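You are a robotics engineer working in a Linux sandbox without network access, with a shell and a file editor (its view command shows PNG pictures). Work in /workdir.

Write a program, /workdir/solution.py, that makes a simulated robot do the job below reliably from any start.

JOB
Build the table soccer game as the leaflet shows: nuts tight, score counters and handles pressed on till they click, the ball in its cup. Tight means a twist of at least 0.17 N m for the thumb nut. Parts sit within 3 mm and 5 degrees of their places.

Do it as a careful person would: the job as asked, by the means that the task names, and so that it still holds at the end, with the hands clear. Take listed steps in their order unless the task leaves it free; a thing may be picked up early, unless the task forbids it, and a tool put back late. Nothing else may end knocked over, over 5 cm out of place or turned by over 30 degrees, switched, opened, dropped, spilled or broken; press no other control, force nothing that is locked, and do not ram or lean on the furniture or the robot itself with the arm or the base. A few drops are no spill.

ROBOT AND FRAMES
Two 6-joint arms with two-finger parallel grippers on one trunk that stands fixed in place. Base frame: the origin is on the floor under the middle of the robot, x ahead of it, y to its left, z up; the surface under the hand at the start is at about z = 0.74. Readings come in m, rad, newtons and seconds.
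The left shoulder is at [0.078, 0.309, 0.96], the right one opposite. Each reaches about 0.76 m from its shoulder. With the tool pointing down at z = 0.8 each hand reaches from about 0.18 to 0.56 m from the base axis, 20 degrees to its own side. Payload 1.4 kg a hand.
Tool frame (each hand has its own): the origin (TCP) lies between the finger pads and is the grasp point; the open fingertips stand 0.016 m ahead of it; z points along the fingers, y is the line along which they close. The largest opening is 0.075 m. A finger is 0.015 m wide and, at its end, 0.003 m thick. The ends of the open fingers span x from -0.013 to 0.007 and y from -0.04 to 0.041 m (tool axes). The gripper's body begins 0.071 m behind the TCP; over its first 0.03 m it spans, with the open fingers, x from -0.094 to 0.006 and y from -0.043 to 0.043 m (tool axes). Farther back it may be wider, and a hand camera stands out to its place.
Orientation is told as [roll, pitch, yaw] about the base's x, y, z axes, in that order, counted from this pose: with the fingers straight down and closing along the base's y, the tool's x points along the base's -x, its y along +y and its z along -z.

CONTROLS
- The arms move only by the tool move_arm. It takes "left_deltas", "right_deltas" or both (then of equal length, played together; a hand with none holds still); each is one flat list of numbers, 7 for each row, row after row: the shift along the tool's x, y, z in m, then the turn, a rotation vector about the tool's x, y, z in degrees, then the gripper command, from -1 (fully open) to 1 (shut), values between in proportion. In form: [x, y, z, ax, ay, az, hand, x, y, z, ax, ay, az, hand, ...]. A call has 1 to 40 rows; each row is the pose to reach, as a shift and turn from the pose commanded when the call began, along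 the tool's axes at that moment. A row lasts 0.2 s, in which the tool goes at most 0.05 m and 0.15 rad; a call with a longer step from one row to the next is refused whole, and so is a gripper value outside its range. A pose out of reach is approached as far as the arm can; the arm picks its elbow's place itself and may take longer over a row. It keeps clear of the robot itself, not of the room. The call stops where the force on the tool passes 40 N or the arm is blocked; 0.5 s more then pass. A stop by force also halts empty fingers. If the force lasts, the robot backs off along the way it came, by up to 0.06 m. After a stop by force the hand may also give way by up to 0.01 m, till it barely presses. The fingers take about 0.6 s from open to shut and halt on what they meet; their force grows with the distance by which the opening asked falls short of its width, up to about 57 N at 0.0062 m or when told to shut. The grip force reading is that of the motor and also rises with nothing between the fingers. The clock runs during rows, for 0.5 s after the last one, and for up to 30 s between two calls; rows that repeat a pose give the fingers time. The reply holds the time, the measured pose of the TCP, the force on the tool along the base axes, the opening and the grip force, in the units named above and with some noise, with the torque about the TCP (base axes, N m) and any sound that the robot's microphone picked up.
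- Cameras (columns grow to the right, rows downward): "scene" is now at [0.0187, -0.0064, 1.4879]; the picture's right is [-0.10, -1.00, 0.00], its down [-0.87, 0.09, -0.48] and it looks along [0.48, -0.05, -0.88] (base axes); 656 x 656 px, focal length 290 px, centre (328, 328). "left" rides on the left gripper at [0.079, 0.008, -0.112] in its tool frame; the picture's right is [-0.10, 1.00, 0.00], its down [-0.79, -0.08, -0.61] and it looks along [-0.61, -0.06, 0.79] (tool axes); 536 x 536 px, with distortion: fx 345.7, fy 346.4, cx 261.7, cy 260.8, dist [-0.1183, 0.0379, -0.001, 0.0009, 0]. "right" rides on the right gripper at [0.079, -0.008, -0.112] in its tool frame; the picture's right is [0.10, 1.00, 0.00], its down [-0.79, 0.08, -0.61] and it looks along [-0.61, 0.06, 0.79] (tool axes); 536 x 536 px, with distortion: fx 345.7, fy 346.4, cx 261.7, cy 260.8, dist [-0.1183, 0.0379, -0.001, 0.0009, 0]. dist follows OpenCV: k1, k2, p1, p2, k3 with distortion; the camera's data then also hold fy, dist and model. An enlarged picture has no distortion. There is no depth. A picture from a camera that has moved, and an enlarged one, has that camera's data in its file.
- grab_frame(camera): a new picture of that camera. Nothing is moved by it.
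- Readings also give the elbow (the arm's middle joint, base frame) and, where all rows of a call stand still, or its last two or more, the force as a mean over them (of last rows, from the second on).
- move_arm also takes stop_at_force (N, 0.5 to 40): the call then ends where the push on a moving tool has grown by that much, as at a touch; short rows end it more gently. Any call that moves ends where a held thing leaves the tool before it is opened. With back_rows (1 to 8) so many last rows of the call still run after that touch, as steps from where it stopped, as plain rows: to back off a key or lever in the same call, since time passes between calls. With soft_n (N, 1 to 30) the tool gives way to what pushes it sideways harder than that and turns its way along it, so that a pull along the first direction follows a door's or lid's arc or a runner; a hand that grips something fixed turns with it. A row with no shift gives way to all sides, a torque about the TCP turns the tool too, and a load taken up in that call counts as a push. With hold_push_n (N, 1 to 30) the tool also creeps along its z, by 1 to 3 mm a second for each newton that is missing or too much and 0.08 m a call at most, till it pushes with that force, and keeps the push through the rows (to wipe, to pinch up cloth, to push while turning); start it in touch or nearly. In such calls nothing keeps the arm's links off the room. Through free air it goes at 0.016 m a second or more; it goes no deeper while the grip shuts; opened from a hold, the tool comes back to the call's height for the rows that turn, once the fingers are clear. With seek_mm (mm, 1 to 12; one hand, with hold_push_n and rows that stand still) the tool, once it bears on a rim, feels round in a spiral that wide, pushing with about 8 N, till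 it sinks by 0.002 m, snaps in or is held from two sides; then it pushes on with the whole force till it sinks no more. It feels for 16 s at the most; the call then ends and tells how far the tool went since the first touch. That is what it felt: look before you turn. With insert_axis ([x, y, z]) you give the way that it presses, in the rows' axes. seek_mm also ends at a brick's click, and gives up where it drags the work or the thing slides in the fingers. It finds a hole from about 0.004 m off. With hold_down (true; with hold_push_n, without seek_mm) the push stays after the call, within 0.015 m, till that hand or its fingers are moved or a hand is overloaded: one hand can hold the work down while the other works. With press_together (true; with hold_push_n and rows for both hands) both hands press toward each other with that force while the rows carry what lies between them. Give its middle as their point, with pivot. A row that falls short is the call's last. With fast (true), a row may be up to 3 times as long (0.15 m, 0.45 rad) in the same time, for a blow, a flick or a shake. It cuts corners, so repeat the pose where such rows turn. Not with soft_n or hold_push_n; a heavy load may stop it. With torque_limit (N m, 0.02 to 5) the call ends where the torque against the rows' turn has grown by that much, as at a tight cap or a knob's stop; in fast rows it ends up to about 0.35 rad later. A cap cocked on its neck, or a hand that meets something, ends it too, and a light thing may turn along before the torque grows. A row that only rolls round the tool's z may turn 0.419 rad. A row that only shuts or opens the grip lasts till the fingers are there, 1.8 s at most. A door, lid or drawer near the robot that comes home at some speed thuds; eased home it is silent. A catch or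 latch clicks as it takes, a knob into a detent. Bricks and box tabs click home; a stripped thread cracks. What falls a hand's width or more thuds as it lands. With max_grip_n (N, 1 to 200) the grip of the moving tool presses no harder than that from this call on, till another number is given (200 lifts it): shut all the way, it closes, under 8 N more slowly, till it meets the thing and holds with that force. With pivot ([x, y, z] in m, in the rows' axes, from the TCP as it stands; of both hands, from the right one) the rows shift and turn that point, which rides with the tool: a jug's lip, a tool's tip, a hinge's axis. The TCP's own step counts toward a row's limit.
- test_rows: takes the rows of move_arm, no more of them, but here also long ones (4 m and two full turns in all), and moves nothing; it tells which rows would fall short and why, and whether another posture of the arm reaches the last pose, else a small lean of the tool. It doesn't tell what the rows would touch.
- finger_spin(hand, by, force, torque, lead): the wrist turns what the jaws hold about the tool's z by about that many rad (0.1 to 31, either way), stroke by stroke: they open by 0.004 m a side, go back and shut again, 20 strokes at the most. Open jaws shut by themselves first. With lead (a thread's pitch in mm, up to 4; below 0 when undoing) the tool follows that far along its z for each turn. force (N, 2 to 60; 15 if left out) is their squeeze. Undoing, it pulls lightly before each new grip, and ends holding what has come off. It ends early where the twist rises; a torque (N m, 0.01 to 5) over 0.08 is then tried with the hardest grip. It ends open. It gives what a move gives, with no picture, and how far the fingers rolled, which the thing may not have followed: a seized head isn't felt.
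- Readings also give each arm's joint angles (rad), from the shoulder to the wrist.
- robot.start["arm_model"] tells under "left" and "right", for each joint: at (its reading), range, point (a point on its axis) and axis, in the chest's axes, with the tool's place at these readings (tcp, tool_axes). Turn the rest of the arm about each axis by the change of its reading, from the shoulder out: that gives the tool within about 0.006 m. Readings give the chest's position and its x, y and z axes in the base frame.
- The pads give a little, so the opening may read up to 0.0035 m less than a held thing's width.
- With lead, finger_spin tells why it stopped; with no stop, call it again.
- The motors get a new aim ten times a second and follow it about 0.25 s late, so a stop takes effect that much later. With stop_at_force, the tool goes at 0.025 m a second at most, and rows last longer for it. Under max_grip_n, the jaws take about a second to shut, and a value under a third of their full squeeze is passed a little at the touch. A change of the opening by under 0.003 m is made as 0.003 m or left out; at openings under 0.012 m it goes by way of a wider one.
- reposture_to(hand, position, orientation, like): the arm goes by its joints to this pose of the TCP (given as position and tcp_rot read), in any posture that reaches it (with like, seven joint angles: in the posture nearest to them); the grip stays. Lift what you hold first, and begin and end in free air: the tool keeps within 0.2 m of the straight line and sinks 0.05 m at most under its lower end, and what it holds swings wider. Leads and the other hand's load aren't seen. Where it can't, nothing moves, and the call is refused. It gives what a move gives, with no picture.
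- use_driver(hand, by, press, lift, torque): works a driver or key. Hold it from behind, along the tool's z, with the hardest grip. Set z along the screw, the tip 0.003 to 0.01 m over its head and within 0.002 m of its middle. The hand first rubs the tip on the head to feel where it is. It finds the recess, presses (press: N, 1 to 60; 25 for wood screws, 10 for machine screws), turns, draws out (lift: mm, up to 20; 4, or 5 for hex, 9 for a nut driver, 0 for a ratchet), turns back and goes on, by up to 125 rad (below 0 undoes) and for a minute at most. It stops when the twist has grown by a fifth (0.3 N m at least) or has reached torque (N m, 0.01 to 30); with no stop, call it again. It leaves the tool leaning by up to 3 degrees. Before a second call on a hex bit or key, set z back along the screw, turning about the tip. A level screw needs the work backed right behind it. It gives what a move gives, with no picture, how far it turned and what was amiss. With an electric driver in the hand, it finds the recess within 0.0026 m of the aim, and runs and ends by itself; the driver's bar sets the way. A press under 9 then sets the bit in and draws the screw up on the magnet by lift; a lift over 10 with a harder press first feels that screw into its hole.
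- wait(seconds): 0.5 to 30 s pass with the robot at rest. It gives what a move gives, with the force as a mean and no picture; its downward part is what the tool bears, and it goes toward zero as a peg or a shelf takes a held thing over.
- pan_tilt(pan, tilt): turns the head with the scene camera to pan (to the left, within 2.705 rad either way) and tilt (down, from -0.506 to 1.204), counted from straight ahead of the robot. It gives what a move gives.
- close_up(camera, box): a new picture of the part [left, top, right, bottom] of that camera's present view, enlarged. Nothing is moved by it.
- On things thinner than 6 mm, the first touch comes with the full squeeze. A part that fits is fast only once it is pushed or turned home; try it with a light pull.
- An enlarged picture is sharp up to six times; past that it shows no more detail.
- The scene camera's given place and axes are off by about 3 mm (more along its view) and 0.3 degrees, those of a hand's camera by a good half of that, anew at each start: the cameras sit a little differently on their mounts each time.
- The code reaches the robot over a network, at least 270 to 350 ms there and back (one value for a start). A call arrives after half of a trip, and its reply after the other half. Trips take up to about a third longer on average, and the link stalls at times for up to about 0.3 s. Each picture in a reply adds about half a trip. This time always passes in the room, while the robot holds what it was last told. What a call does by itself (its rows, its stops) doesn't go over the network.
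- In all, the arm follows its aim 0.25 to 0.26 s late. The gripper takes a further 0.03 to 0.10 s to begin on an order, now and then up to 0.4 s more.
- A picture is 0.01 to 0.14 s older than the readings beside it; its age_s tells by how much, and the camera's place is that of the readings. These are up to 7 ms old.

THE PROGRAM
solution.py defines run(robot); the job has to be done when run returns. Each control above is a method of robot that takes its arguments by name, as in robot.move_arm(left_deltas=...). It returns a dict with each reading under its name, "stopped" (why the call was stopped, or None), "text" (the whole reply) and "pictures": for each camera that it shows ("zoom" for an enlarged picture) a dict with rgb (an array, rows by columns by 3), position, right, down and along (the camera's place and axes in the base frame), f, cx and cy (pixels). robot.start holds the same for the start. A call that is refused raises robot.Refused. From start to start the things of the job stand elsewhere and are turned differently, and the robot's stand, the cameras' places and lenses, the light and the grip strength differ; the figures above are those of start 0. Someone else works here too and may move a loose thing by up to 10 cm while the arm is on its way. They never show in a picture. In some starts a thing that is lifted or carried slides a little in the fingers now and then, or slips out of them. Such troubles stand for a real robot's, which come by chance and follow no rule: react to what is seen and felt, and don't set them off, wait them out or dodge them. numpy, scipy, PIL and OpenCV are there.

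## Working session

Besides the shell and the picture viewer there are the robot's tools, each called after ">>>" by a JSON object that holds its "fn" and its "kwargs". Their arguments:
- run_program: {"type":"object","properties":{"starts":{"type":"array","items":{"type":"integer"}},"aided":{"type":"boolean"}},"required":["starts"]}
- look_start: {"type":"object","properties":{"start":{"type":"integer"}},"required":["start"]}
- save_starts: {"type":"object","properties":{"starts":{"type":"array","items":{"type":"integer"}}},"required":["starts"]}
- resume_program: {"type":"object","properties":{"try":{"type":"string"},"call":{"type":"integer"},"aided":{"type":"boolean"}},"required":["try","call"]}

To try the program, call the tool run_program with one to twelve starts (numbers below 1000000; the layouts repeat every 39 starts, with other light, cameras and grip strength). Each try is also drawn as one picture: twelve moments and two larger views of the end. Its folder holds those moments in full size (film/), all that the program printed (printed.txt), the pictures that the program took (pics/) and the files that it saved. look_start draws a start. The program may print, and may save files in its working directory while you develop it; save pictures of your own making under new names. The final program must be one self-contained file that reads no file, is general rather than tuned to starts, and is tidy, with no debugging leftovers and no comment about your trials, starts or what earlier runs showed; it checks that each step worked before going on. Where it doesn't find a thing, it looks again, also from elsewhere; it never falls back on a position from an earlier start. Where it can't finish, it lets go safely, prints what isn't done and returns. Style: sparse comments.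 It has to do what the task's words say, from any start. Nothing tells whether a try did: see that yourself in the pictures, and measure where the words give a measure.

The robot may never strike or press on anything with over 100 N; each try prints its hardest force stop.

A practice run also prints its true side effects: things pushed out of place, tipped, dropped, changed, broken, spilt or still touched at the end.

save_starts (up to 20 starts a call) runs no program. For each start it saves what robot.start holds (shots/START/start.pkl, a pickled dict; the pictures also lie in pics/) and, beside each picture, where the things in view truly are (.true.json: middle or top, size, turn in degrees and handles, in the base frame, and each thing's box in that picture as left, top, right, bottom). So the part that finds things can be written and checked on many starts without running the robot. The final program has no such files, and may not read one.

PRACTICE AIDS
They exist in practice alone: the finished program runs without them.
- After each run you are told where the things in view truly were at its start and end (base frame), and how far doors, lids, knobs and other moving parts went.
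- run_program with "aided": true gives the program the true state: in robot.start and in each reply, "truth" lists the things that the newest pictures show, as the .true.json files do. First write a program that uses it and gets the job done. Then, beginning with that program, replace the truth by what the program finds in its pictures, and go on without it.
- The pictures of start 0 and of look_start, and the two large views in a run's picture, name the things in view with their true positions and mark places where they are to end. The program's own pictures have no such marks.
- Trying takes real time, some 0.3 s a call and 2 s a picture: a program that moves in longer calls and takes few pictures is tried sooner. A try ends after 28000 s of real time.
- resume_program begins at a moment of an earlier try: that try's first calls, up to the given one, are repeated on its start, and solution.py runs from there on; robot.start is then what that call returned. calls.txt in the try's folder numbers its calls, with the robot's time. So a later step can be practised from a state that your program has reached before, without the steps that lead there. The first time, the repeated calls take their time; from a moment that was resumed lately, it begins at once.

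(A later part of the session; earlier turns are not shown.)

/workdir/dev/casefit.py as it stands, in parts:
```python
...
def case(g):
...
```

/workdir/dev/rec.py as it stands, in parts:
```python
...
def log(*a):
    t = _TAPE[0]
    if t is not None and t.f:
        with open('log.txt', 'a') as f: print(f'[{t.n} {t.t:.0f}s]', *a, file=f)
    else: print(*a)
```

```bash
cd /workdir; cat src/k_job.py
```

```text
# ---------------------------------------------------------------- the job

class Seat:
    """A part's place in the case, and how far (mm and degrees) the part may be off it.

    The part slides in along the way by the depth; it has entered from the catch on, and may be let go the spare
    short of its place or at one of the offsets. The hand leans no more than the lean there.
    """

    def __init__(self, name, kind, place, yaw, travel, leeway, way=-Z, lean=35, offsets=()):
        self.name, self.kind, self.way, self.lean = name, kind, way, lean
        (self.depth, self.catch, self.spare), self.leeway = np.array(travel) * MM, np.array(leeway, float)
        self.local = frame(np.array(place) * MM + Z * FEET * MM, turn(Z * rad(yaw)))
        offsets = [np.eye(4), *offsets]
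        self.ends = np.array([self.local @ D @ S for D in offsets for S in kind.twins])
        self.costs = np.repeat([norm(D[:3, 3]) / 0.003 + norm(rotvec(D[:3, :3])) for D in offsets], len(kind.twins))
        self.standoff = self.depth + (0.037 if kind is HANDLE else 0.01)
        self.thing, self.done, self.shunned = None, False, []

    def fitting(self, arms, T):
        """The ends with the case at a pose, and what it costs to lean, come up to them and press with each grip."""
        ends, way = T @ self.ends, T[:3, :3] @ self.way
        W = np.tile(ends[:, None] @ self.kind.grasps, (1, len(arms), 1, 1))
        costs = self.costs[:, None] + np.where(tilt_of(W) > self.lean, np.inf, (tilt_of(W) / 35) ** 2)
        costs += efforts(arms, self.kind, frame(-way * self.standoff) @ ends)
        for end, grip in np.argwhere(np.isfinite(costs) & (self.kind in COUNTERS)):
            costs[end, grip] += max(32 - arms[grip // len(self.kind.grasps)].strength(W[end, grip], way), 0) / 8
        return ends, costs

    def strain(self, T):
        """How badly the case stands for this seat at each of these poses."""
        P, (x, y), yaw = T[:, :3] @ self.local[:, 3], T[:, :2, 3].T, np.arctan2(T[:, 1, 0], T[:, 0, 0])
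        skew, ahead = wrap(2 * yaw) / 2, T[:, 0, 0] > 0
        if self.kind is HANDLE:
            cost = ((P[:, 0] - 0.375) / 0.115) ** 6 + ((y + 0.04) / 0.04) ** 2 + (skew / rad(3.5) + 0.2) ** 2
        elif self.kind is BALL:
            cost = ((x - np.where(ahead, 0.46, 0.35)) / 0.02) ** 2 + ((y + np.where(ahead, 0.03, 0.24)) / 0.04) ** 2 + (skew / rad(10) - 1.2) ** 2
        elif self.kind in RODS:
            bearing = np.arctan2(*(P - BASE["right"]).T[1::-1])
            cost = stretch(T[:, :3, 3], "left", 0.6) + stretch(P, "right", 0.53) + ((skew - bearing) / rad(22)) ** 4
        else:
            cost = np.minimum(*(stretch(P, side, 0.53 if self.kind is RAIL else 0.5) for side in BASE))
        return cost + sum(4 * np.exp(-np.sum((T - S)[:, :2, 3] ** 2, 1) / 0.02 ** 2 - (wrap(yaw - yaw_of(S)) / 0.15) ** 2) for S in self.shunned)


def stretch(P, side, far):
    """How awkward it is for an arm to work at these points."""
    r = norm(P[:, :2] - BASE[side][:2], axis=1)
    return np.exp((r - far) / 0.008) + np.exp((0.19 - r) / 0.01) + np.exp((0.246 - P[:, 0]) / 0.005)


def slot(kind, x, yaw):
    """A rod's place; one picked up lying on its side goes in with its men's feet toward the middle."""
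    rolled = frame(R=turn(Y * np.pi / 2 * np.sign(x) * np.cos(rad(yaw))))
    return Seat(kind.name, kind, (x, 0, 50), yaw, (7, 4.5, 2.6), (2.5, 15, 2.5, 2, 60, 2), lean=46, offsets=[rolled])


def handle_seat(rod):
    """The handle's place with the rod pushed to its stop."""
    x, outward = rod.local[0, 3] / MM, round(rod.local[1, 1])
    seat = Seat(f"handle of the {rod.name}", HANDLE, (x, 146 * outward, 50), 90 - 90 * outward, (20.5, 4, 2), (3, 6, 3, 5, 60, 5), -Y * outward, 10)
    seat.rod = rod
    return seat


def between(A, B, t):
    return frame(A[:3, 3] + t * (B[:3, 3] - A[:3, 3]), A[:3, :3] @ turn(t * rotvec(A[:3, :3].T @ B[:3, :3])))


class Job(Hands):
    def __init__(self, robot):
        super().__init__(robot)
        goals = [Seat("goal", GOAL, (x, 0, 30), yaw, (44, 3.5, 1.5), (3, 2.5, 2.5, 4, 4, 4)) for x, yaw in ((-154.3, 180), (154.3, 0))]
        reds, blues = [slot(RODS[2], -100, 0), slot(RODS[3], 34, 0)], [slot(RODS[0], -34, 180), slot(RODS[1], 100, 180)]
        rails = [Seat("side rail", RAIL, (0, y, 60), 0, (24, 4, 1.5), (2.5, 2.5, 2.5, 5, 1, 1)) for y in (89, -89)]
        nuts = [Seat("thumb nut", NUT, (x, y, 78), 0, (6, 2.8, 2.6), (2.5, 2.5, 4, 8, 8, 360)) for x in (-132, 132) for y in (89, -89)]
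        counters = [Seat(kind.name, kind, (x, 0, 55.5), 0, (7, 2.5, 3.5), (2.5, 2.5, 2.5, 3, 5, 3), lean=16) for kind, x in zip(COUNTERS, (-144, 144))]
        cup = Seat("ball", BALL, (*CUP, 43.5), 0, (0, -1.5, 3), (3, 3, 4, 360, 360, 360), lean=50, offsets=[frame(Z * h * MM) for h in (4, 8, 12, 16)])
        self.steps = [goals, reds, blues, rails, nuts, counters, [handle_seat(rod) for rod in reds + blues], [cup]]

    def seats(self):
        return [seat for step in self.steps for seat in step]

    def loose_parts(self, kind=None):
        seated = [seat.thing for seat in self.seats()]
        return [t for t in self.things if t not in seated and t.kind in (*LOOSE, *RODS) and kind in (None, t.kind)]

    def build(self):
        self.survey()
        checkpoint(self, True)
        for step in self.steps:
            self.work_through(step)

    def work_through(self, step):
        """Fills a step's seats: of two slots the farther first, else the one that is handiest as the case stands."""
        def urgency(seat):
            if seat.kind in RODS:
                return -put(self.case.pose, seat.local[:3, 3])[0]
            return seat.strain(self.case.pose[None])[0]

        while not all(seat.done for seat in step):
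            self.complete(min((seat for seat in step if not seat.done), key=urgency))

    def complete(self, seat):
        for attempt in range(7):
            try:
                if attempt:
                    self.regroup()
                if attempt in (2, 4):
                    seat.shunned.append(self.case.pose)
                self.bring_case(seat)
                if seat.thing is None:
                    self.mount(seat)
                if seat.kind is NUT:
                    self.screw(seat)
                if seat.kind is HANDLE:
                    self.clamp(seat)
                    self.centre(seat)
                seat.done = True
                log("DONE", seat.name)
                checkpoint(self)
                return
            except Trouble as trouble:
                log("TROUBLE", trouble)
                print(f"{seat.name}: {trouble}")
        raise Trouble(f"the {seat.name} could not be fitted")

    # ------------------------------------------------------------ moving the case

    def barred(self, T):
        """The cells that must be free for the case, with all that is on it, to be dragged to a pose and used there."""
        parts = [self.case] + [seat.thing for seat in self.seats() if seat.thing]
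        parts = [(part.body, inv(self.case.pose) @ part.pose) for part in parts]
        swept = footprint([(body, between(self.case.pose, T, t) @ local) for body, local in parts for t in np.linspace(0, 1, 9)])
        return (distance_from(swept) < 0.01) | (distance_from(footprint([(CASE.body, T)])) < 0.02)

    def in_the_way(self, barred):
        return [t for t in [*self.loose_parts(), self.rack] if t.base is None and barred[cells(put(t.pose, t.body.p))].any()]

    def choose_stand(self, seat):
        """Where the case should stand for a seat, and if it can for later ones: on the table, with little to clear away."""
        start, inland = self.case.pose, distance_from(self.table)
        T = np.array([flat(0, 0, yaw + np.pi * (start[0, 0] < 0)) for yaw in rad(range(-30, 43, 3))])
        T = np.tile(T, (GROUND[84:184:2, 152:320:4, 0].size, 1, 1, 1))
        T[..., :3, 3] = GROUND[84:184:2, 152:320:4].reshape(-1, 1, 3)
        T = T.reshape(-1, 4, 4)
        costs = seat.strain(T) + sum(np.minimum(other.strain(T) / 1.5, 1) ** 2 for other in self.seats() if not other.done and other is not seat)
        feet = np.c_[box(-130, 130, -75, 75, 0, 0)[0] * MM, np.ones(4)]
        costs += (np.max([inland[cells(T @ foot)] for foot in feet], 0) / 0.01) ** 2 + 0.5 * (inland[cells(T @ seat.local[:, 3])] > 0)
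        costs += 2 * norm((T - start)[:, :2, 3], axis=1) + 0.6 * norm((T - start)[:, :2, 0], axis=1)
        best = np.inf, start
        order = np.argsort(costs)
        for i in np.r_[order[:100], order[100:1000:5], order[1000:10000:30]]:
            if costs[i] < best[0]:
                clearing = sum({RING: 30, RACK: 100, RAIL: 1.5, BALL: 1.2}.get(t.kind, 0.7) for t in self.in_the_way(self.barred(T[i])))
                best = min(best, (costs[i] + clearing, T[i]), key=lambda offer: offer[0])
        log("stand", seat.name, round(best[0], 1), best[1][:2, 3] * 1000, round(np.degrees(yaw_of(best[1]))), seat.strain(np.array([start, best[1]])))
        return best[1]

    def bring_case(self, seat):
        case = self.case
        if seat.strain(case.pose[None])[0] < 1.5:
            return
        stand = self.choose_stand(seat)
        for _ in range(5):
            off, (now, then) = gap(stand, case.pose), seat.strain(np.array([case.pose, stand]))
            if now < then + 1 or norm(off[:2]) + 0.15 * abs(off[5]) < 0.005:
                return
            self.clear(self.barred(stand))
            riders = [seat.thing for seat in self.seats()]
            hop = route(self.arms, self.room(case), case, (stand[None], [0]), there=self.room(case, *riders))
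            if hop is None:
                raise Trouble("the case cannot be gripped")
            if self.take(case, hop):
                start, off = case.pose, gap(case.pose, stand)
                steps = int(norm(off[:2]) / 0.015 + abs(off[5]) / 0.06) + 1
                poses = [shifted(between(start, stand, min(t / steps, 1)), Z * MM) @ inv(case.local) for t in range(1, steps + 3)]
                self.haul(hop.arm, poses, 3 * unit((poses[0] - hop.arm.pose)[:3, 3]))
                case.move(CASE.settled(case.pose))
                self.let_go(hop.arm, hop.openings[1])
            self.find_case()
            log("case off", mmd(gap(stand, case.pose)))

    def removal(self, thing, barred=False):
        """A carry that takes a thing to a free spot, if there is one."""
        placed, _, costs = free_spots(thing.kind, self.taken(thing) | barred)
        return route(self.arms, self.room(thing), thing, (placed, costs + 4 * norm(placed[:, :3, 3] - BASE["right"], axis=1)))

    def clear(self, barred):
        for _ in range(30):
            in_way = [thing for thing in self.in_the_way(barred) if thing.kind not in (RING, RACK)]
            if not in_way:
                return
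            for thing in in_way:
                hop = self.removal(thing, barred)
                if hop:
                    if self.take(thing, hop):
                        self.lay(thing, hop.pose, hop.openings[1])
                    break
            else:
                if not any(self.fetch(thing) for thing in in_way):
                    break
        raise Trouble("the way for the case could not be cleared")

    # ------------------------------------------------------------ putting parts in their places

    def stopovers(self, thing):
        """Where a thing may be set down on its way: a rod in the empty slots, the rest on the table."""
        if thing.kind not in RODS:
            return [], free_spots(thing.kind, self.taken(thing))
        used = [t.local[0, 3] / MM for t in self.things if t.kind in RODS and t.base is self.case and t is not thing]
        slots = [slot(thing.kind, x, yaw) for x in SLOTS for yaw in (0, 180) if all(abs(x - u) > 10 for u in used)]
        slots, placed, costs = zip(*((seat, *end) for seat in slots for end in zip(*seat.fitting(self.arms, self.case.pose))))
        return slots, (np.array(placed), self.case.pose @ np.array([seat.local for seat in slots]), np.array(costs) + 1)

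    def mount(self, seat):
        """Brings a part of the right kind to its seat, in as many carries as it takes."""
        for _ in range(16):
            parts = [thing for thing in self.loose_parts(seat.kind) if thing.doubts < 5]
            parts, offers = parts or [self.hunt(seat.kind, self.case.pose[:3, 3])], []
            for thing in parts:
                slots, stops = self.stopovers(thing)
                hop = route(self.arms, self.room(thing), thing, seat.fitting(self.arms, CASE.settled(self.case.pose)), stops)
                if hop:
                    offers.append((hop, thing, slots))
            if not offers:
                if not any(thing.base is None and not self.removal(thing) and self.fetch(thing) for thing in parts):
                    seat.shunned.append(self.case.pose)
                    raise Trouble("it cannot be brought to its place")
                continue
            hop, thing, slots = min(offers, key=lambda offer: offer[0].cost + offer[1].doubts)
            if not thing.faced:
                self.face(thing)
            elif not self.take(thing, hop):
                continue
            elif hop.stop < 0:
                if self.insert(thing, seat, hop):
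                    seat.thing = thing
                    return
            elif slots:
                self.insert(thing, slots[hop.stop], hop)
            else:
                self.lay(thing, hop.pose, hop.openings[1])
        raise Trouble("it does not stay in its place")

    def insert(self, thing, seat, hop):
        """Puts the thing in the hand into a seat and lets go. True if it then shows there."""
        arm, way = hop.arm, self.case.pose[:3, :3] @ seat.way
        local = min(seat.ends, key=lambda local: norm(gap(self.case.pose @ local, hop.pose)))
        before = shifted(self.case.pose @ local @ inv(thing.local), -way * (seat.standoff + 0.002))
        self.travel(arm, arm.lifted(before, 0))
        home = self.enter(thing, seat, local) and self.slide(thing, seat, local)
        if home and seat.kind in COUNTERS:
            home = thing.fast = self.press({arm: way}, min(arm.strength(arm.pose, way), 36))
        if not home and arm.holding():
            self.misses.append(hop.pose @ hop.grasp)
            arm.glide(arm.lifted(before, 0), 0.3)
            raise Trouble("it did not go in")
        thing.move(thing.pose, self.case)
        self.let_go(arm, hop.openings[1])
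        if self.seated(thing, seat, self.sight(arm, thing)) or thing.fast or self.inspect(thing, seat):
            return thing.fast or seat.kind not in COUNTERS
        if not self.locate(thing):
            self.recover(thing)
        return False

    def seated(self, thing, seat, views):
        """Measures a part that should lie in a seat, and tells whether it does."""
        local = min((seat.local @ S for S in seat.kind.twins), key=lambda local: norm(gap(self.case.pose @ local, thing.pose)))
        spread = np.minimum(seat.leeway, 12) * 0.6
        found, *wider = (self.measure(thing, views[::-1], loose(k * spread[:3], k * spread[3:]), self.case.pose @ local) for k in (1, 3))
        found = max(found, *wider, key=lambda fit: fit.score + 0.06 * (fit is found))
        thing.move(found.pose, self.case)
        off = gap(local, thing.local)
        log("seated", seat.name, mmd(off), round(found.score, 2))
        return found.score > 0.45 and np.all(np.abs(np.r_[off[:3] / MM, np.degrees(off[3:])]) < seat.leeway)

    def inspect(self, thing, seat):
        """Looks at a seat from above."""
        arm = self.overlook(put(self.case.pose, seat.local[:3, 3]), 0.27)[0].arm
        return self.seated(thing, seat, self.sight(arm, thing))

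    # ------------------------------------------------------------ nuts and handles

    def screw(self, seat):
        """Turns a nut down stroke by stroke, till the wrist lags by the twist that it meets."""
        nut, home = seat.thing, shifted(seat.local, -Z * 0.006)
        arm, poses = stroke(self.arms, self.room(nut), put(self.case.pose, home[:3, 3]))
        if arm is None:
            raise Trouble("it cannot be turned")
        log("stroke", arm.side, len(poses) * 6, tilt_of(poses[0]).round())
        height, squeeze, lags, first = (nut.local - home)[2, 3], 36, [0.8], 0
        arm.opening = 0.042
        self.travel(arm, arm.lifted(frame(nut.pose[:3, 3]) @ poses[0], 0.025))
        for count in range(45):
            W = frame(put(self.case.pose, home[:3, 3] + Z * np.clip(height, 0, 0.006))) @ poses
            path = np.array([arm.reading_for(T) for T in W])
            at = norm(path - arm.q, axis=1).argmin()
            if count:
                arm.follow(arm.paced([arm.q, *path[np.linspace(at, first, abs(at - first) + 1).round().astype(int)]], 2.4), fast=True)
            else:
                arm.glide(W[0], 0.25)
            miss = gap(W[first], arm.pose)
            arm.shut(max_grip_n=squeeze)
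            width, lag = arm.width, None
            if 0.02 < width < 0.028:
                aims = arm.bear(arm.paced(list(path[first:]), 1.6), -2 * Z)
                if arm.send(aims + aims[-1:] * 2, fast=True):
                    lag = np.degrees(arm.q - arm.aim)[5]
            arm.relax()
            arm.grip(0.042)
            slipped = not arm.exact
            if slipped:
                arm.anchor()
            found = self.measure(nut, self.sight(arm, nut)[::-1], loose([1, 1, 2], [1, 1, 0]), self.case.pose @ shifted(home, Z * height))
            nut.move(found.pose, self.case)
            height = (nut.local - home)[2, 3]
            twist = 0 if lag is None else rad(lag - min(np.median(lags), 1.2)) * STIFFNESS[5]
            log("  stroke", count, "miss", miss[:3] * 1000, "width %.1f lag %.2f twist %.2f squeeze %d height %.1f score %.2f" % (width * 1000, lag or -9, twist, squeeze, height * 1000, found.score))
            if found.score < 0.4 and lag is None:
                seat.thing = None
                raise Trouble("it came off")
            if twist > 0.26 and height < 0.0025:
                return
            if twist > 0.12 or slipped:
                squeeze, first = min(squeeze + 7, 57), max(len(poses) - 13, 0)
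            elif lag is not None:
                lags.append(lag)
                first = 0
        raise Trouble("it does not get tight")

    def clamp(self, seat):
        """Squeezes a handle onto its rod between the shut fingers of both hands."""
        if seat.thing.fast:
            return
        rod, x, outward = seat.rod.thing, seat.local[0, 3], -seat.way[1]
        rod.move(self.case.pose @ shifted(seat.rod.local, seat.way * 0.012), self.case)
        faces = [((x, -0.098 * outward, 0.0645), -seat.way), (put(seat.thing.local, Y * 0.031), seat.way)]
        loads, limit, room = {}, 38, self.room()
        for point, way in faces:
            way = self.case.pose[:3, :3] @ way
            arm = self.left if way[1] < 0 else self.right
            T, force = poke(arm, room, put(self.case.pose, point), way)
            if T is None:
                raise Trouble("it cannot be pressed")
            local, bias = inv(self.case.pose) @ T, np.zeros(3)
            arm.opening = 0
            self.travel(arm, shifted(T, -0.02 * way), alone=not loads)
            self.sight(arm, seat.thing)
            for _ in range(5):
                T = shifted(self.case.pose @ local, -0.003 * way)
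                arm.peck(shifted(T, -bias), way)
                miss = (arm.pose - T)[:3, 3]
                bias += 0.8 * miss
                log("  poke", arm.side, round(force), miss * 1000)
                if norm(miss) < 0.002:
                    break
            loads[arm], limit = way, min(limit, force)
        seat.thing.fast = self.press(loads, limit)
        for arm, way in loads.items():
            arm.glide(shifted(arm.pose, -0.015 * way), 0.4, rest=0)
        if not seat.thing.fast:
            raise Trouble("it did not click")

    def centre(self, seat):
        """Draws a rod back to the middle by its handle, which also shows that the handle holds."""
        handle, rod = seat.thing, seat.rod.thing
        for _ in range(5):
            handle.move(rod.pose @ frame(Y * 0.1575), rod)
            if abs(rod.local[1, 3]) < 0.002:
                return
            shift = -rod.local[1, 3] * self.case.pose[:3, 1]
            hop = route(self.arms, self.room(handle), handle, (shifted(handle.pose, shift)[None], [0]))
            if hop and self.take(handle, hop):
                hop.arm.glide(shifted(hop.arm.pose, shift), 0.1, free=False)
                handle.move(handle.pose, self.case)
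                self.let_go(hop.arm, hop.openings[1])
            self.inspect(rod, seat.rod)

    def finish(self):
        """Sets down what the hands hold, and takes them out of the way."""
        for arm in sorted(self.arms, key=lambda arm: self.load(arm) is None):
            try:
                if self.load(arm) and arm.holding():
                    self.put_down(self.load(arm))
            except Trouble:
                arm.glide(shifted(arm.pose, Z * (TABLE - self.load(arm).box()[:, 2].min())), 0.3, stop_at_force=8)
            if self.load(arm):
                self.things.remove(self.load(arm))
            try:
                self.let_go(arm, arm.opening or OPEN)
                self.park(arm)
            except Trouble as trouble:
                print(f"The {arm.side} arm could not be parked: {trouble}")


def run(robot):
    job = Job(robot)
    try:
        job.build()
    except Trouble as trouble:
        print(f"Stopped, as {trouble}.")
    job.finish()
    missing = [seat.name for seat in job.seats() if not seat.done]
    print("Not done: " + ", ".join(missing) if missing else "The game is built.")
```

```bash
cd /workdir; cat dev/build.py dev/rec.py dev/ck.py dev/x8.py dev/_cfg.py dev/sub.py dev/lf.sh dev/env.py dev/fv.py dev/dry.py dev/dr.sh; ls runs | tail -30; df -h /workdir /tmp; free -m
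```

```text
import sys,glob
src=''.join(open(f).read() for f in sorted(glob.glob('/workdir/src/*.py')))
for f in sys.argv[1:]: src+=open(f'/workdir/dev/{f}.py').read()
open('/workdir/solution.py','w').write(src)
compile(src,'solution.py','exec')
print(len(src.splitlines()),'lines')


# ======================== dev recorder
import pickle, time as _time, traceback
np.set_printoptions(precision=2, suppress=True, linewidth=190)


class Tape:
    def __init__(s, robot):
        s.r, s.start, s.Refused, s.n, s.t = robot, robot.start, robot.Refused, 0, 0.0
        s.f = getattr(robot, 'replay', False) is not True; s.k = 0
        s.keep('start', {}, robot.start); _TAPE[0] = s

    def keep(s, name, k, r, rgb=False):
        if s.f:
            if isinstance(r, dict):
                r = dict(r, pictures={c: {a: b for a, b in p.items() if a != 'rgb' or rgb} for c, p in r.get('pictures', {}).items()})
            with open(f'tape{s.k // 150:02d}.pkl', 'ab') as f: pickle.dump((name, k, r), f)
            s.k += 1

    def __getattr__(s, name):
        def call(**k):
            try:
                r = getattr(s.r, name)(**k)
            except s.Refused as e:
                s.keep(name, k, str(e)); log('REFUSED', name, e); raise
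            s.n += 1; s.t = r.get('time', s.t); s.keep(name, k, r)
            if r.get('stopped'): log('STOPPED', name, r['stopped'])
            if 'out of reach' in r.get('text', ''): log([l for l in r['text'].split('\n') if 'out of reach' in l])
            for key in r:
                if 'sound' in key or 'heard' in key: log(key, r[key])
            return r
        return call


def mmd(g): return np.r_[np.asarray(g[:3]) * 1000, np.degrees(g[3:])]
def truth(r, name): return [t for t in r.get('truth', []) if name in t['name']]
_TAPE = [None]
def log(*a):
    t = _TAPE[0]
    if t is not None and t.f:
        with open('log.txt', 'a') as f: print(f'[{t.n} {t.t:.0f}s]', *a, file=f)
    else: print(*a)


# ======================== dev checkpoints
import os, sys
def _named():
    g = globals(); out = {}
    for k in [*LOOSE, *RODS, CASE, RACK]: out['K' + k.name] = k; out['B' + k.name] = k.body
    out['KFULL'] = FULL_RACK; out['BFULL'] = FULL_RACK.body
    for n in ('Thing', 'Scene', 'Arm', 'Calibration', 'View', 'Body', 'Hands', 'Planner', 'Job', 'Seat', 'Hop'):
        if n in g: out['C' + n] = g[n]
    return out
def save_state(S, name, album=False):
    ids = {id(v): k for k, v in _named().items()}; ids[id(S.left.robot)] = 'robot'
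    class P(pickle.Pickler):
        def persistent_id(s, o): return ids.get(id(o))
    keep = S.album
    if not album: S.album = []
    with open(name, 'wb') as f: P(f).dump({k: v for k, v in S.__dict__.items() if not callable(v)})
    S.album = keep
def load_state(S, robot, name):
    names = dict(_named(), robot=robot)
    class U(pickle.Unpickler):
        def persistent_load(s, k): return names[k]
    S.__dict__.update(U(open(name, 'rb')).load()); return S
def checkpoint(S, album=False):
    t = _TAPE[0]
    try: save_state(S, f'state{t.n:04d}.pkl', album); log('CHECKPOINT', t.n)
    except Exception as e: log('CHECKPOINT FAILED', e)


_measure = Hands.measure
def _logged_measure(self, thing, views, spread, T=None):
    T0 = thing.pose if T is None else T
    found = _measure(self, thing, views, spread, T)
    t = _TAPE[0]
    if t is not None and t.f:
        vs = []
        for v in views:
            new = not hasattr(v, 'vid')
            if new: v.vid = (t.n, id(v))
            vs.append(dict(vid=v.vid, pose=v.pose, f=v.f, centre=v.centre, width=v.arm.width, tool=v.arm.pose_at(v.q),
                           jpg=cv2.imencode('.jpg', v.image[..., ::-1], [1, 96])[1] if new else None))
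        with open('fits.pkl', 'ab') as f:
            pickle.dump(dict(n=t.n, kind=thing.kind.name, views=vs, T0=T0, spread=spread, pose=found.pose, score=found.score,
                             others=[(o.kind.name, o.pose) for o in self.things if o is not thing]), f)
    return found
Hands.measure = _logged_measure


# ======================== dev scenarios
class Cap(BaseException): pass
DROPS = {}
_travel = Scene.travel
def _dropping(self, arm, T, rest=2, alone=True):
    if _TAPE[0].t > CAP: raise Cap()
    load = self.load(arm)
    key = load and next((k for k in DROPS if k in load.kind.name and DROPS[k]), None)
    if key and (DROPS[key][0] == 'table' or norm((T @ load.local - self.case.pose)[:2, 3]) < 0.22):
        where = DROPS[key].pop(0)
        P = np.r_[arm.hand.corners, put(load.local, load.body.corners)]
        if where == 'table':
            W = shifted(arm.pose, 0.03 * unit((T - arm.pose)[:3, 3] * [1, 1, 0]))
        else:
            d = (self.case.pose - T @ load.local)[:3, 3] * [1, 1, 0]
            W = shifted(T, d * min(0.075 / norm(d), 1) + [0, 0.01, 0])
            W = W @ frame(R=turn(Z * 0.25 * np.sign(arm.reading_for(W)[5])))
        _travel(self, arm, arm.lifted(W, max(-self.headroom(W, P), 0)), 0)
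        log('TEST DROP', load.kind.name, where, load.pose[:3, 3] * 1000)
        arm.grip(OPEN)
        raise Trouble('test drop')
    return _travel(self, arm, T, rest, alone)
Scene.travel = _dropping


def run(robot):
    robot = Tape(robot)
    S = Job(robot)
    start = int(os.getcwd().split('start')[-1])
    steps, drops, light = PLANS.get(start, (range(8), {}, False))
    DROPS.update(drops)
    S.steps = [S.steps[i][:1] if light and i in (4, 5, 6) else S.steps[i] for i in steps]
    if light: S.screw = S.clamp = S.centre = lambda seat: None
    try:
        S.survey(); checkpoint(S, True)
        for step in S.steps:
            try: S.work_through(step)
            except Trouble as e:
                log('GAVE UP', e); print('GAVE UP', e)
                if not GO_ON: break
                try: S.regroup()
                except Trouble: pass
        S.finish()
        log('END', [s.name for s in S.seats() if not s.done]); print('not done:', [s.name for s in S.seats() if not s.done])
    except (Exception, Cap):
        log(traceback.format_exc()); print(traceback.format_exc()[-300:]); checkpoint(S)
CAP, GO_ON = 2000, True
A, B = ((5, 7), {}, False), ((1, 2, 3, 6), {}, False)
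PLANS = {0: A, 15: A, 16: A, 1: B, 6: B, 8: B,
         3: ((0, 1, 3), {'goal': ['table', 'case'], ' rod': ['table', 'case'], 'rail': ['case']}, False),
         5: ((1, 2, 3, 4, 5, 6, 7), {'nut': ['case'], 'handle': ['case'], 'counter': ['case'], 'ball': ['case']}, True)}
def sub(p,*pairs):
    p='/workdir/src/'+p; s=open(p).read()
    for a,b in zip(pairs[::2],pairs[1::2]):
        assert s.count(a)==1,(p,a,s.count(a)); s=s.replace(a,b)
    open(p,'w').write(s)
def between(p,a,b,new):
    p='/workdir/src/'+p; s=open(p).read(); assert s.count(a)==1,(a,s.count(a)); i=s.index(a); j=s.index(b,i+1) if b else len(s)
    open(p,'w').write(s[:i]+new+s[j:])
#!/bin/bash
# lf.sh RUN from to [pattern to drop]: compact log
awk -F'[][ ]' -v a=$2 -v b=$3 '$2>=a && $2<=b' /workdir/runs/$1/log.txt | grep -v "${4:-  fit \|hover\|at grasp\|CHECKP\|laid}" | sed 's/array//g; s/  */ /g; s/\(\.[0-9]\)[0-9]*/\1/g; s/\[ /[/g' | cut -c1-${5:-150}
import sys,glob,json,pickle,os,time
sys.path.insert(0,'/workdir/dev')
from PIL import Image
from mont import mont
for _f in sorted(glob.glob('/workdir/src/*.py'))+['/workdir/dev/rec.py','/workdir/dev/ck.py']: exec(compile(open(_f).read(),_f,'exec'))
def tape(d):
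    out=[]
    for g in sorted(glob.glob(d+'/tape*.pkl')):
        f=open(g,'rb')
        while True:
            try: out.append(pickle.load(f))
            except Exception: break
    for c,p in out[0][2]['pictures'].items():
        if os.path.exists(f'{d}/pics/000_{c}.png'): p['rgb']=np.array(Image.open(f'{d}/pics/000_{c}.png').convert('RGB'))
    pics=iter(sorted((p for p in glob.glob(d+'/pics/*_zoom.png')),key=lambda p:int(os.path.basename(p).split('_')[0])))
    for name,k,r in out:
        if name=='close_up' and isinstance(r,dict): r['pictures']['zoom']['file']=next(pics,None)
    return out
def rgb(p): return dict(p,rgb=np.array(Image.open(p['file']).convert('RGB')))
class End(BaseException): pass
class Replay:
    replay=True
    class Refused(Exception): pass
    def __init__(s,d,stop=None): s.T=tape(d); s.start=s.T[0][2]; s.i=0; s.stop=stop; s.warned=False
    def __getattr__(s,name):
        def call(**k):
            s.i+=1
            if s.i>=len(s.T) or s.i==s.stop: raise End()
            n,k0,r=s.T[s.i]
            if n!=name: print('DIVERGED at',s.i,n,name); raise End()
            if isinstance(r,str): raise s.Refused(r)
            if n=='close_up': r=dict(r,pictures={'zoom':rgb(r['pictures']['zoom'])})
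            return r
        return call
def draw(view,items,k=1):
    im=cv2.resize(view.image,None,fx=k,fy=k,interpolation=cv2.INTER_CUBIC)
    for n,(B,T) in enumerate(items):
        i,_=B.seen(put(inv(T),view.pose[:3,3])); i=i[put(inv(view.pose)@T,B.p[i])[:,2]>0.02]
        a=(view.pixels(put(T,B.p[i]-B.dir[i]*B.length[i,None]*.3))+.5)*k-.5; b=(view.pixels(put(T,B.p[i]+B.dir[i]*B.length[i,None]*.3))+.5)*k-.5
        for p,q in zip(a,b):
            if np.abs(np.r_[p,q]).max()<5000: cv2.line(im,tuple((p*16).astype(int)),tuple((q*16).astype(int)),[(0,255,255),(255,0,255),(255,255,0)][n%3],1,cv2.LINE_AA,4)
    return im
class Fake:
    replay=True
    class Refused(Exception): pass
    def __init__(s,start): s.start=start
def state(f,cls=None):
    cls=cls or globals().get('Job',Scene); return load_state(cls.__new__(cls),Fake(None),f if f[0]=='/' else '/workdir/runs/'+f)
def up(m,k=1.2): return cv2.resize(np.ascontiguousarray(np.uint8(np.clip(m,0,255))[::-1,::-1]),None,fx=k,fy=k)
def topview(S,k=1.2):
    im=np.zeros(GRID+(3,)); im[S.table]=(90,80,60); im[...,0]+=S.heights*650
    for t in S.things: im[footprint([(t.body,t.pose)])]={CASE:(0,120,0),RACK:(120,90,0),GOAL:(255,255,255),RAIL:(200,0,200),NUT:(0,255,255),HANDLE:(0,0,0),BALL:(255,200,0),RING:(150,150,150)}.get(t.kind,(255,60,60) if 'red' in t.kind.name else (60,60,255))
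    return up(im,k)
KINDS={k.name:k for k in (*LOOSE,*RODS,CASE,RACK)}
def fits(run):
    out=[]; jp={}; f=open(f'/workdir/runs/{run}/fits.pkl','rb')
    while True:
        try: r=pickle.load(f)
        except Exception: return out
        for v in r['views']: v['jpg']=jp.setdefault(v['vid'],v['jpg'])
        out.append(r)
def mkview(d):
    v=View.__new__(View); v.image=np.ascontiguousarray(cv2.imdecode(d['jpg'],1)[...,::-1]); v.pose,v.f,v.centre=d['pose'],d['f'],d['centre']; v.size=np.array(v.image.shape[1::-1])
    v.screens=[(hand_at(round(d['width']/MM),False),inv(v.pose)@d['tool'],2*MM)]; return v
# fv.py RUN size n[:kind[:view]] ... : overlays of logged fits (cyan result)
from env import *
F=fits(sys.argv[1]); ims=[]
for a in sys.argv[3:]:
    a=a.split(':')+['','']; rs=[r for r in F if r['n']==int(a[0])]
    r=[r for r in rs if a[1] in r['kind']][-1]; v=mkview(r['views'][int(a[2] or 0)])
    items=[(KINDS[r['kind']].body,r['pose'])]+[(CASE.body,q['pose']) for q in rs if q['kind']=='case' and r['kind']!='case'][-1:]
    im=draw(v,items,1.5); cv2.putText(im,f"{r['n']} {r['score']:.2f}",(5,25),0,.9,(255,255,0),2); ims.append(im)
mont(ims,max(1,1560//int(sys.argv[2])),int(sys.argv[2]))
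# dry.py layouts... : the planner alone, on true layouts filled up at random
from env import *
import env, re
LAY=pickle.load(open('/workdir/dev/layouts.pkl','rb')); OUT=[]
def log(*a): OUT.append(' '.join(str(x) for x in a))
env.log=log
def layout(s,seed=0):
    rng=np.random.default_rng(s+100*seed); start=pickle.load(open(f'/workdir/shots/{s}/start.pkl','rb'))
    S=Dry(Fake(start)); rods={}
    for arm in S.arms: arm.errors=USUAL+PRIOR*rng.normal(size=ERRORS)*.8
    for t in LAY[s]:
        n,(x,y,z),yaw=t['name'],t['centre'],rad(t['yaw']); long=yaw+np.pi/2*(t['size'][1]>t['size'][0])
        if 'case' in n: S.case=Thing(CASE,flat(x,y,wrap(2*long)/2+np.pi*(s in (15,26) or seed%2)))
        elif n.endswith(' rod'): rods[n]=np.array([x,y])
        else:
            k={'goal':GOAL,'side rail':RAIL,'small ball':BALL,'rod handle':HANDLE,'thumb nut':NUT}[n]
            S.things.append(Thing(k,flat(x,y,(long+np.pi/2*(k is GOAL) if k is not HANDLE else yaw)+np.pi*rng.integers(2))@k.rests[0]))
    P=np.array([rods[k.name] for k in RODS]); d=P[3]-P[0]; R=flat(*P.mean(0),np.arctan2(d[1],d[0])); R=R@frame(-Y*.014)
    S.rack=Thing(RACK,R); S.things+=[S.case,S.rack]+[Thing(k,R@frame(np.array([x,0,45])*MM),S.rack) for k,x in zip(RODS,RACKED)]
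    edge=min(rng.uniform(.15,.26),min(put(t.pose,t.body.corners)[:,0].min() for t in S.things)-.005)
    S.table=(CELLS[...,0]>edge)&(CELLS[...,1]>-.6); S.heights=np.float32((CELLS[...,0]>.74)|((CELLS[...,1]>R[1,3]+.16)&(CELLS[...,0]>.28)))*.15
    for k,n in LOOSE.items():
        while sum(t.kind is k for t in S.things)<n:
            T=flat(*(rng.uniform([.44,-.4],[.53,-.28]) if k is RING and rng.random()<.1 else rng.uniform([.26,-.45],[.68,.33])),rng.uniform(0,6.3))@k.rests[0]
            if distance_from(S.taken())[cells(put(T,k.body.p))].min()>.022 and REACH[cells(T[:3,3])]<.66: S.things.append(Thing(k,T))
    S.count=dict(carry=0,haul=0,tow=0); S.notes=[]
    return S
class Dry(Job):
    def survey(s): pass
    def face(s,t): t.faced=True
    def take(s,t,hop):
        hop.arm.q=hop.arm.reading_for(t.pose@hop.grasp); t.move(t.pose,hop.arm); s.count['carry']+=t is not s.case; return True
    def lay(s,t,pose,o): t.move(t.kind.settled(pose))
    def let_go(s,arm,o): pass
    def find_case(s): pass
    def regroup(s): pass
    def haul(s,arm,poses,f): arm.q=arm.reading_for(poses[-1]); s.count['haul']+=1; s.notes.append('HAUL(%d,%d,%d)'%(*s.case.pose[:2,3]*1000,np.degrees(yaw_of(s.case.pose))))
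    def fetch(s,t):
        fixed = footprint([(u.body, u.pose) for u in s.things if u.kind in (CASE, RACK, RING)]) | (distance_from(s.table) > 0.02)
        plan=tow(s.arms,s.room(t),t,fixed,s.taken(t))
        if plan: t.move(shifted(t.pose,plan[2])); s.count['tow']+=1; s.notes.append('tow:'+t.kind.name[:9])
        return plan is not None
    def insert(s,t,seat,hop):
        W=hop.pose@hop.grasp; B=shifted(W,-s.case.pose[:3,:3]@seat.way*(seat.standoff+.002))
        if hop.arm.slack(B)<0 or not roomy(hop.arm.side,B): s.notes.append('HIGH!%s%.2f'%(seat.name[:4],hop.arm.slack(B)))
        if seat.kind is BALL: s.notes.append('ball rise %d tilt %d open %d'%((hop.pose-s.case.pose@seat.local)[2,3]*1000+.5,tilt_of(W),hop.openings[1]*1000))
        if seat.kind in COUNTERS: s.notes.append('C%d/%d'%(hop.arm.strength(W,-Z),tilt_of(W)))
        t.move(s.case.pose@seat.local,s.case); return True
    def screw(s,seat):
        home=shifted(seat.local,-Z*.006); arm,p=stroke(s.arms,s.room(seat.thing),put(s.case.pose,home[:3,3]))
        if arm is None: raise Trouble('no stroke')
        s.notes.append('N%d'%(len(p)*6)); seat.thing.move(s.case.pose@home,s.case)
    def clamp(s,seat):
        rod,x,outward=seat.rod.thing,seat.local[0,3],-seat.way[1]; rod.move(s.case.pose@shifted(seat.rod.local,seat.way*.012),s.case); f=[]
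        for point,way in [((x,-0.098*outward,0.0645),-seat.way),(put(seat.thing.local,Y*0.031),seat.way)]:
            way=s.case.pose[:3,:3]@way; T,force=poke(s.left if way[1]<0 else s.right,s.room(),put(s.case.pose,point),way)
            if T is None: raise Trouble('no poke %s'%way.round())
            f.append(force)
        s.notes.append('H%d/%d'%tuple(f))
    def centre(s,seat):
        h,rod=seat.thing,seat.rod.thing; h.move(rod.pose@frame(Y*.1575),rod)
        if not route(s.arms,s.room(h),h,(shifted(h.pose,-rod.local[1,3]*s.case.pose[:3,1])[None],[0])): s.notes.append('NOCENTRE')
        rod.move(s.case.pose@seat.rod.local,s.case)
env.checkpoint=lambda *a: None
if __name__=='__main__':
    for a in sys.argv[1:]:
        s,seed=(list(map(int,a.split(':')))+[0])[:2]; S=layout(s,seed); t0=time.time(); OUT.clear(); im=topview(S); said=[]
        env.print=lambda *a: said.append(a[0])
        try: S.build(); r='ok'
        except Trouble as e: r='FAILED '+str(e)
        print(a,r,'%.0fs'%(time.time()-t0),S.count,*S.notes,*sorted(set(said)),flush=True)
        open(f'/tmp/dry{s}_{seed}.txt','w').write('\n'.join(OUT)); cv2.imwrite(f'/tmp/dry{s}_{seed}.png',np.vstack([im,topview(S)])[...,::-1])
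#!/bin/bash
cat /tmp/d0.txt /tmp/d1.txt | sed "s/'carry': /c/; s/'haul': /h/; s/'tow': /t/; s/HAUL//g; s/H40.40/H/g; s/ball rise/br/; s/ N2[0-9][0-9]/ N/g" | cut -c1-${1:-330}
025_start8
026_start8
027_start8
028_start8
029_start8
030_start8
031_start8
032_start8
033_start8
034_start8
035_start8
036_start8
037_start8
038_start8
039_start0
039_start1
039_start15
039_start8
040_start0
040_start1
040_start15
040_start8
041_start0
041_start1
041_start15
041_start16
041_start3
041_start5
041_start6
041_start8
Filesystem      Size  Used Avail Use% Mounted on
/dev/vda        252G  3.5G   78G   5% /
/dev/vda        252G  3.5G   78G   5% /
               total        used        free      shared  buff/cache   available
Mem:            3984         338        3565          13         308        3646
Swap:              0           0           0
```

```bash
cd /workdir; cp -r src /tmp/src_before10; python3 - <<'E'
import re,glob,numpy as np
rows=[];W=[]
for f in glob.glob('runs/041*/log.txt'):
    for l in open(f):
        m=re.search(r'^\[(\d+).*fit case.*\] ([\d.]+) = ([\d.]+) ([\d.]+) (\d+)',l)
        if m: rows.append((f.split('/')[1],*map(float,m.groups())))
        m=re.search(r'^\[(\d+) (\d+)s\] found (.*?) \[.*\] \S+ ([\d.]+)',l)
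        if m: W.append((m[3],float(m[4]),int(m[2])>260))
A=np.array([r[1:] for r in rows])
print(len(A),np.percentile(A[:,2],[0,1,2,5,10,25,50,75]))
for r in rows:
    if r[3]<0.56: print(r)
for k in sorted(set(w[0] for w in W)):
    print(k,'survey',sorted(w[1] for w in W if w[0]==k and not w[2]),'hunt',sorted(w[1] for w in W if w[0]==k and w[2]))
E
```

```text
498 [0.    0.    0.    0.07  0.427 0.87  0.92  0.94 ]
('041_start6', 493.0, 0.0, 0.0, 0.5, 0.0)
('041_start6', 493.0, 0.0, 0.0, 0.5, 0.0)
('041_start6', 496.0, 0.0, 0.0, 0.5, 0.0)
('041_start6', 496.0, 0.0, 0.0, 0.5, 0.0)
('041_start6', 535.0, 0.57, 0.32, 0.72, 334.0)
('041_start6', 535.0, 0.71, 0.51, 0.9, 542.0)
('041_start6', 549.0, 0.36, 0.18, 0.5, 10.0)
('041_start6', 549.0, 0.61, 0.52, 0.5, 51.0)
('041_start6', 552.0, 0.22, 0.07, 0.5, 6.0)
('041_start6', 552.0, 0.47, 0.31, 0.5, 26.0)
('041_start6', 555.0, 0.21, 0.06, 0.5, 5.0)
('041_start6', 555.0, 0.48, 0.32, 0.5, 27.0)
('041_start6', 558.0, 0.21, 0.06, 0.5, 6.0)
('041_start6', 558.0, 0.49, 0.34, 0.5, 27.0)
('041_start6', 561.0, 0.33, 0.15, 0.5, 16.0)
('041_start6', 561.0, 0.54, 0.41, 0.5, 48.0)
('041_start6', 564.0, 0.18, 0.05, 0.5, 5.0)
('041_start6', 564.0, 0.55, 0.42, 0.5, 42.0)
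('041_start6', 567.0, 0.23, 0.07, 0.5, 7.0)
('041_start6', 567.0, 0.57, 0.46, 0.5, 41.0)
('041_start6', 570.0, 0.18, 0.05, 0.5, 4.0)
('041_start6', 570.0, 0.56, 0.43, 0.5, 44.0)
('041_start6', 573.0, 0.25, 0.09, 0.5, 9.0)
('041_start6', 573.0, 0.54, 0.41, 0.5, 42.0)
('041_start6', 576.0, 0.19, 0.05, 0.5, 4.0)
('041_start6', 576.0, 0.53, 0.4, 0.5, 34.0)
('041_start6', 579.0, 0.2, 0.06, 0.5, 6.0)
('041_start6', 579.0, 0.58, 0.47, 0.5, 43.0)
('041_start6', 582.0, 0.28, 0.11, 0.5, 11.0)
('041_start6', 582.0, 0.54, 0.41, 0.5, 35.0)
('041_start6', 585.0, 0.24, 0.08, 0.5, 8.0)
('041_start6', 585.0, 0.54, 0.41, 0.5, 37.0)
('041_start6', 588.0, 0.22, 0.07, 0.5, 7.0)
('041_start6', 588.0, 0.58, 0.48, 0.5, 44.0)
('041_start6', 591.0, 0.2, 0.05, 0.5, 5.0)
('041_start6', 591.0, 0.52, 0.39, 0.5, 34.0)
('041_start6', 594.0, 0.33, 0.15, 0.5, 15.0)
('041_start6', 594.0, 0.57, 0.46, 0.5, 41.0)
('041_start6', 597.0, 0.28, 0.11, 0.5, 10.0)
('041_start6', 597.0, 0.54, 0.41, 0.5, 35.0)
('041_start6', 600.0, 0.21, 0.06, 0.5, 6.0)
('041_start6', 600.0, 0.52, 0.38, 0.5, 34.0)
('041_start6', 614.0, 0.55, 0.33, 0.64, 212.0)
('041_start6', 858.0, 0.0, 0.0, 0.5, 0.0)
('041_start6', 858.0, 0.0, 0.0, 0.5, 0.0)
('041_start6', 861.0, 0.41, 0.24, 0.5, 2.0)
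('041_start6', 861.0, 0.36, 0.18, 0.5, 3.0)
('041_start6', 864.0, 0.56, 0.48, 0.45, 24.0)
('041_start6', 864.0, 0.59, 0.54, 0.45, 25.0)
('041_start5', 797.0, 0.0, 0.0, 0.5, 0.0)
('041_start5', 797.0, 0.0, 0.0, 0.5, 0.0)
('041_start5', 800.0, 0.0, 0.0, 0.5, 0.0)
('041_start5', 800.0, 0.0, 0.0, 0.5, 0.0)
('041_start5', 803.0, 0.0, 0.0, 0.45, 0.0)
('041_start5', 803.0, 0.0, 0.0, 0.45, 0.0)
('041_start1', 642.0, 0.0, 0.0, 0.5, 0.0)
('041_start1', 642.0, 0.0, 0.0, 0.5, 0.0)
('041_start1', 645.0, 0.0, 0.0, 0.5, 0.0)
('041_start1', 645.0, 0.0, 0.0, 0.5, 0.0)
ball survey [0.21, 0.26, 0.3, 0.32, 0.4, 0.41] hunt []
blue score counter survey [0.18, 0.28, 0.29, 0.36, 0.42, 0.43, 0.43, 0.44, 0.51, 0.57] hunt [0.19, 0.41, 0.44, 0.44, 0.45, 0.51, 0.52]
goal survey [0.18, 0.2, 0.25, 0.29, 0.29, 0.31, 0.33, 0.34, 0.35, 0.35, 0.38, 0.45, 0.46, 0.63, 0.81] hunt [0.49, 0.49, 0.5, 0.5, 0.5, 0.5, 0.52, 0.53, 0.53, 0.54, 0.62, 0.68, 0.7]
handle survey [0.29, 0.33, 0.33, 0.36, 0.41, 0.41, 0.44, 0.44, 0.46, 0.48, 0.49, 0.5, 0.5, 0.51, 0.55, 0.55, 0.55, 0.56, 0.57, 0.58, 0.61, 0.62, 0.63, 0.65] hunt [0.5]
red attack rod survey [] hunt [0.19, 0.24, 0.24, 0.27, 0.38]
red score counter survey [0.22, 0.32, 0.34, 0.41, 0.45, 0.46] hunt [0.18, 0.54, 0.61, 0.66]
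ring survey [0.36, 0.44, 0.48, 0.56, 0.6, 0.69] hunt []
side rail survey [0.36, 0.38, 0.4, 0.41, 0.43, 0.43, 0.45, 0.47, 0.49, 0.49, 0.59, 0.65] hunt [0.19, 0.26, 0.26, 0.47]
thumb nut survey [0.24, 0.28, 0.31, 0.32, 0.32, 0.4, 0.42, 0.42, 0.44, 0.44, 0.44, 0.47, 0.49, 0.51, 0.52, 0.52, 0.55, 0.56, 0.58, 0.59, 0.6, 0.64, 0.66, 0.67] hunt [0.34, 0.56]
```

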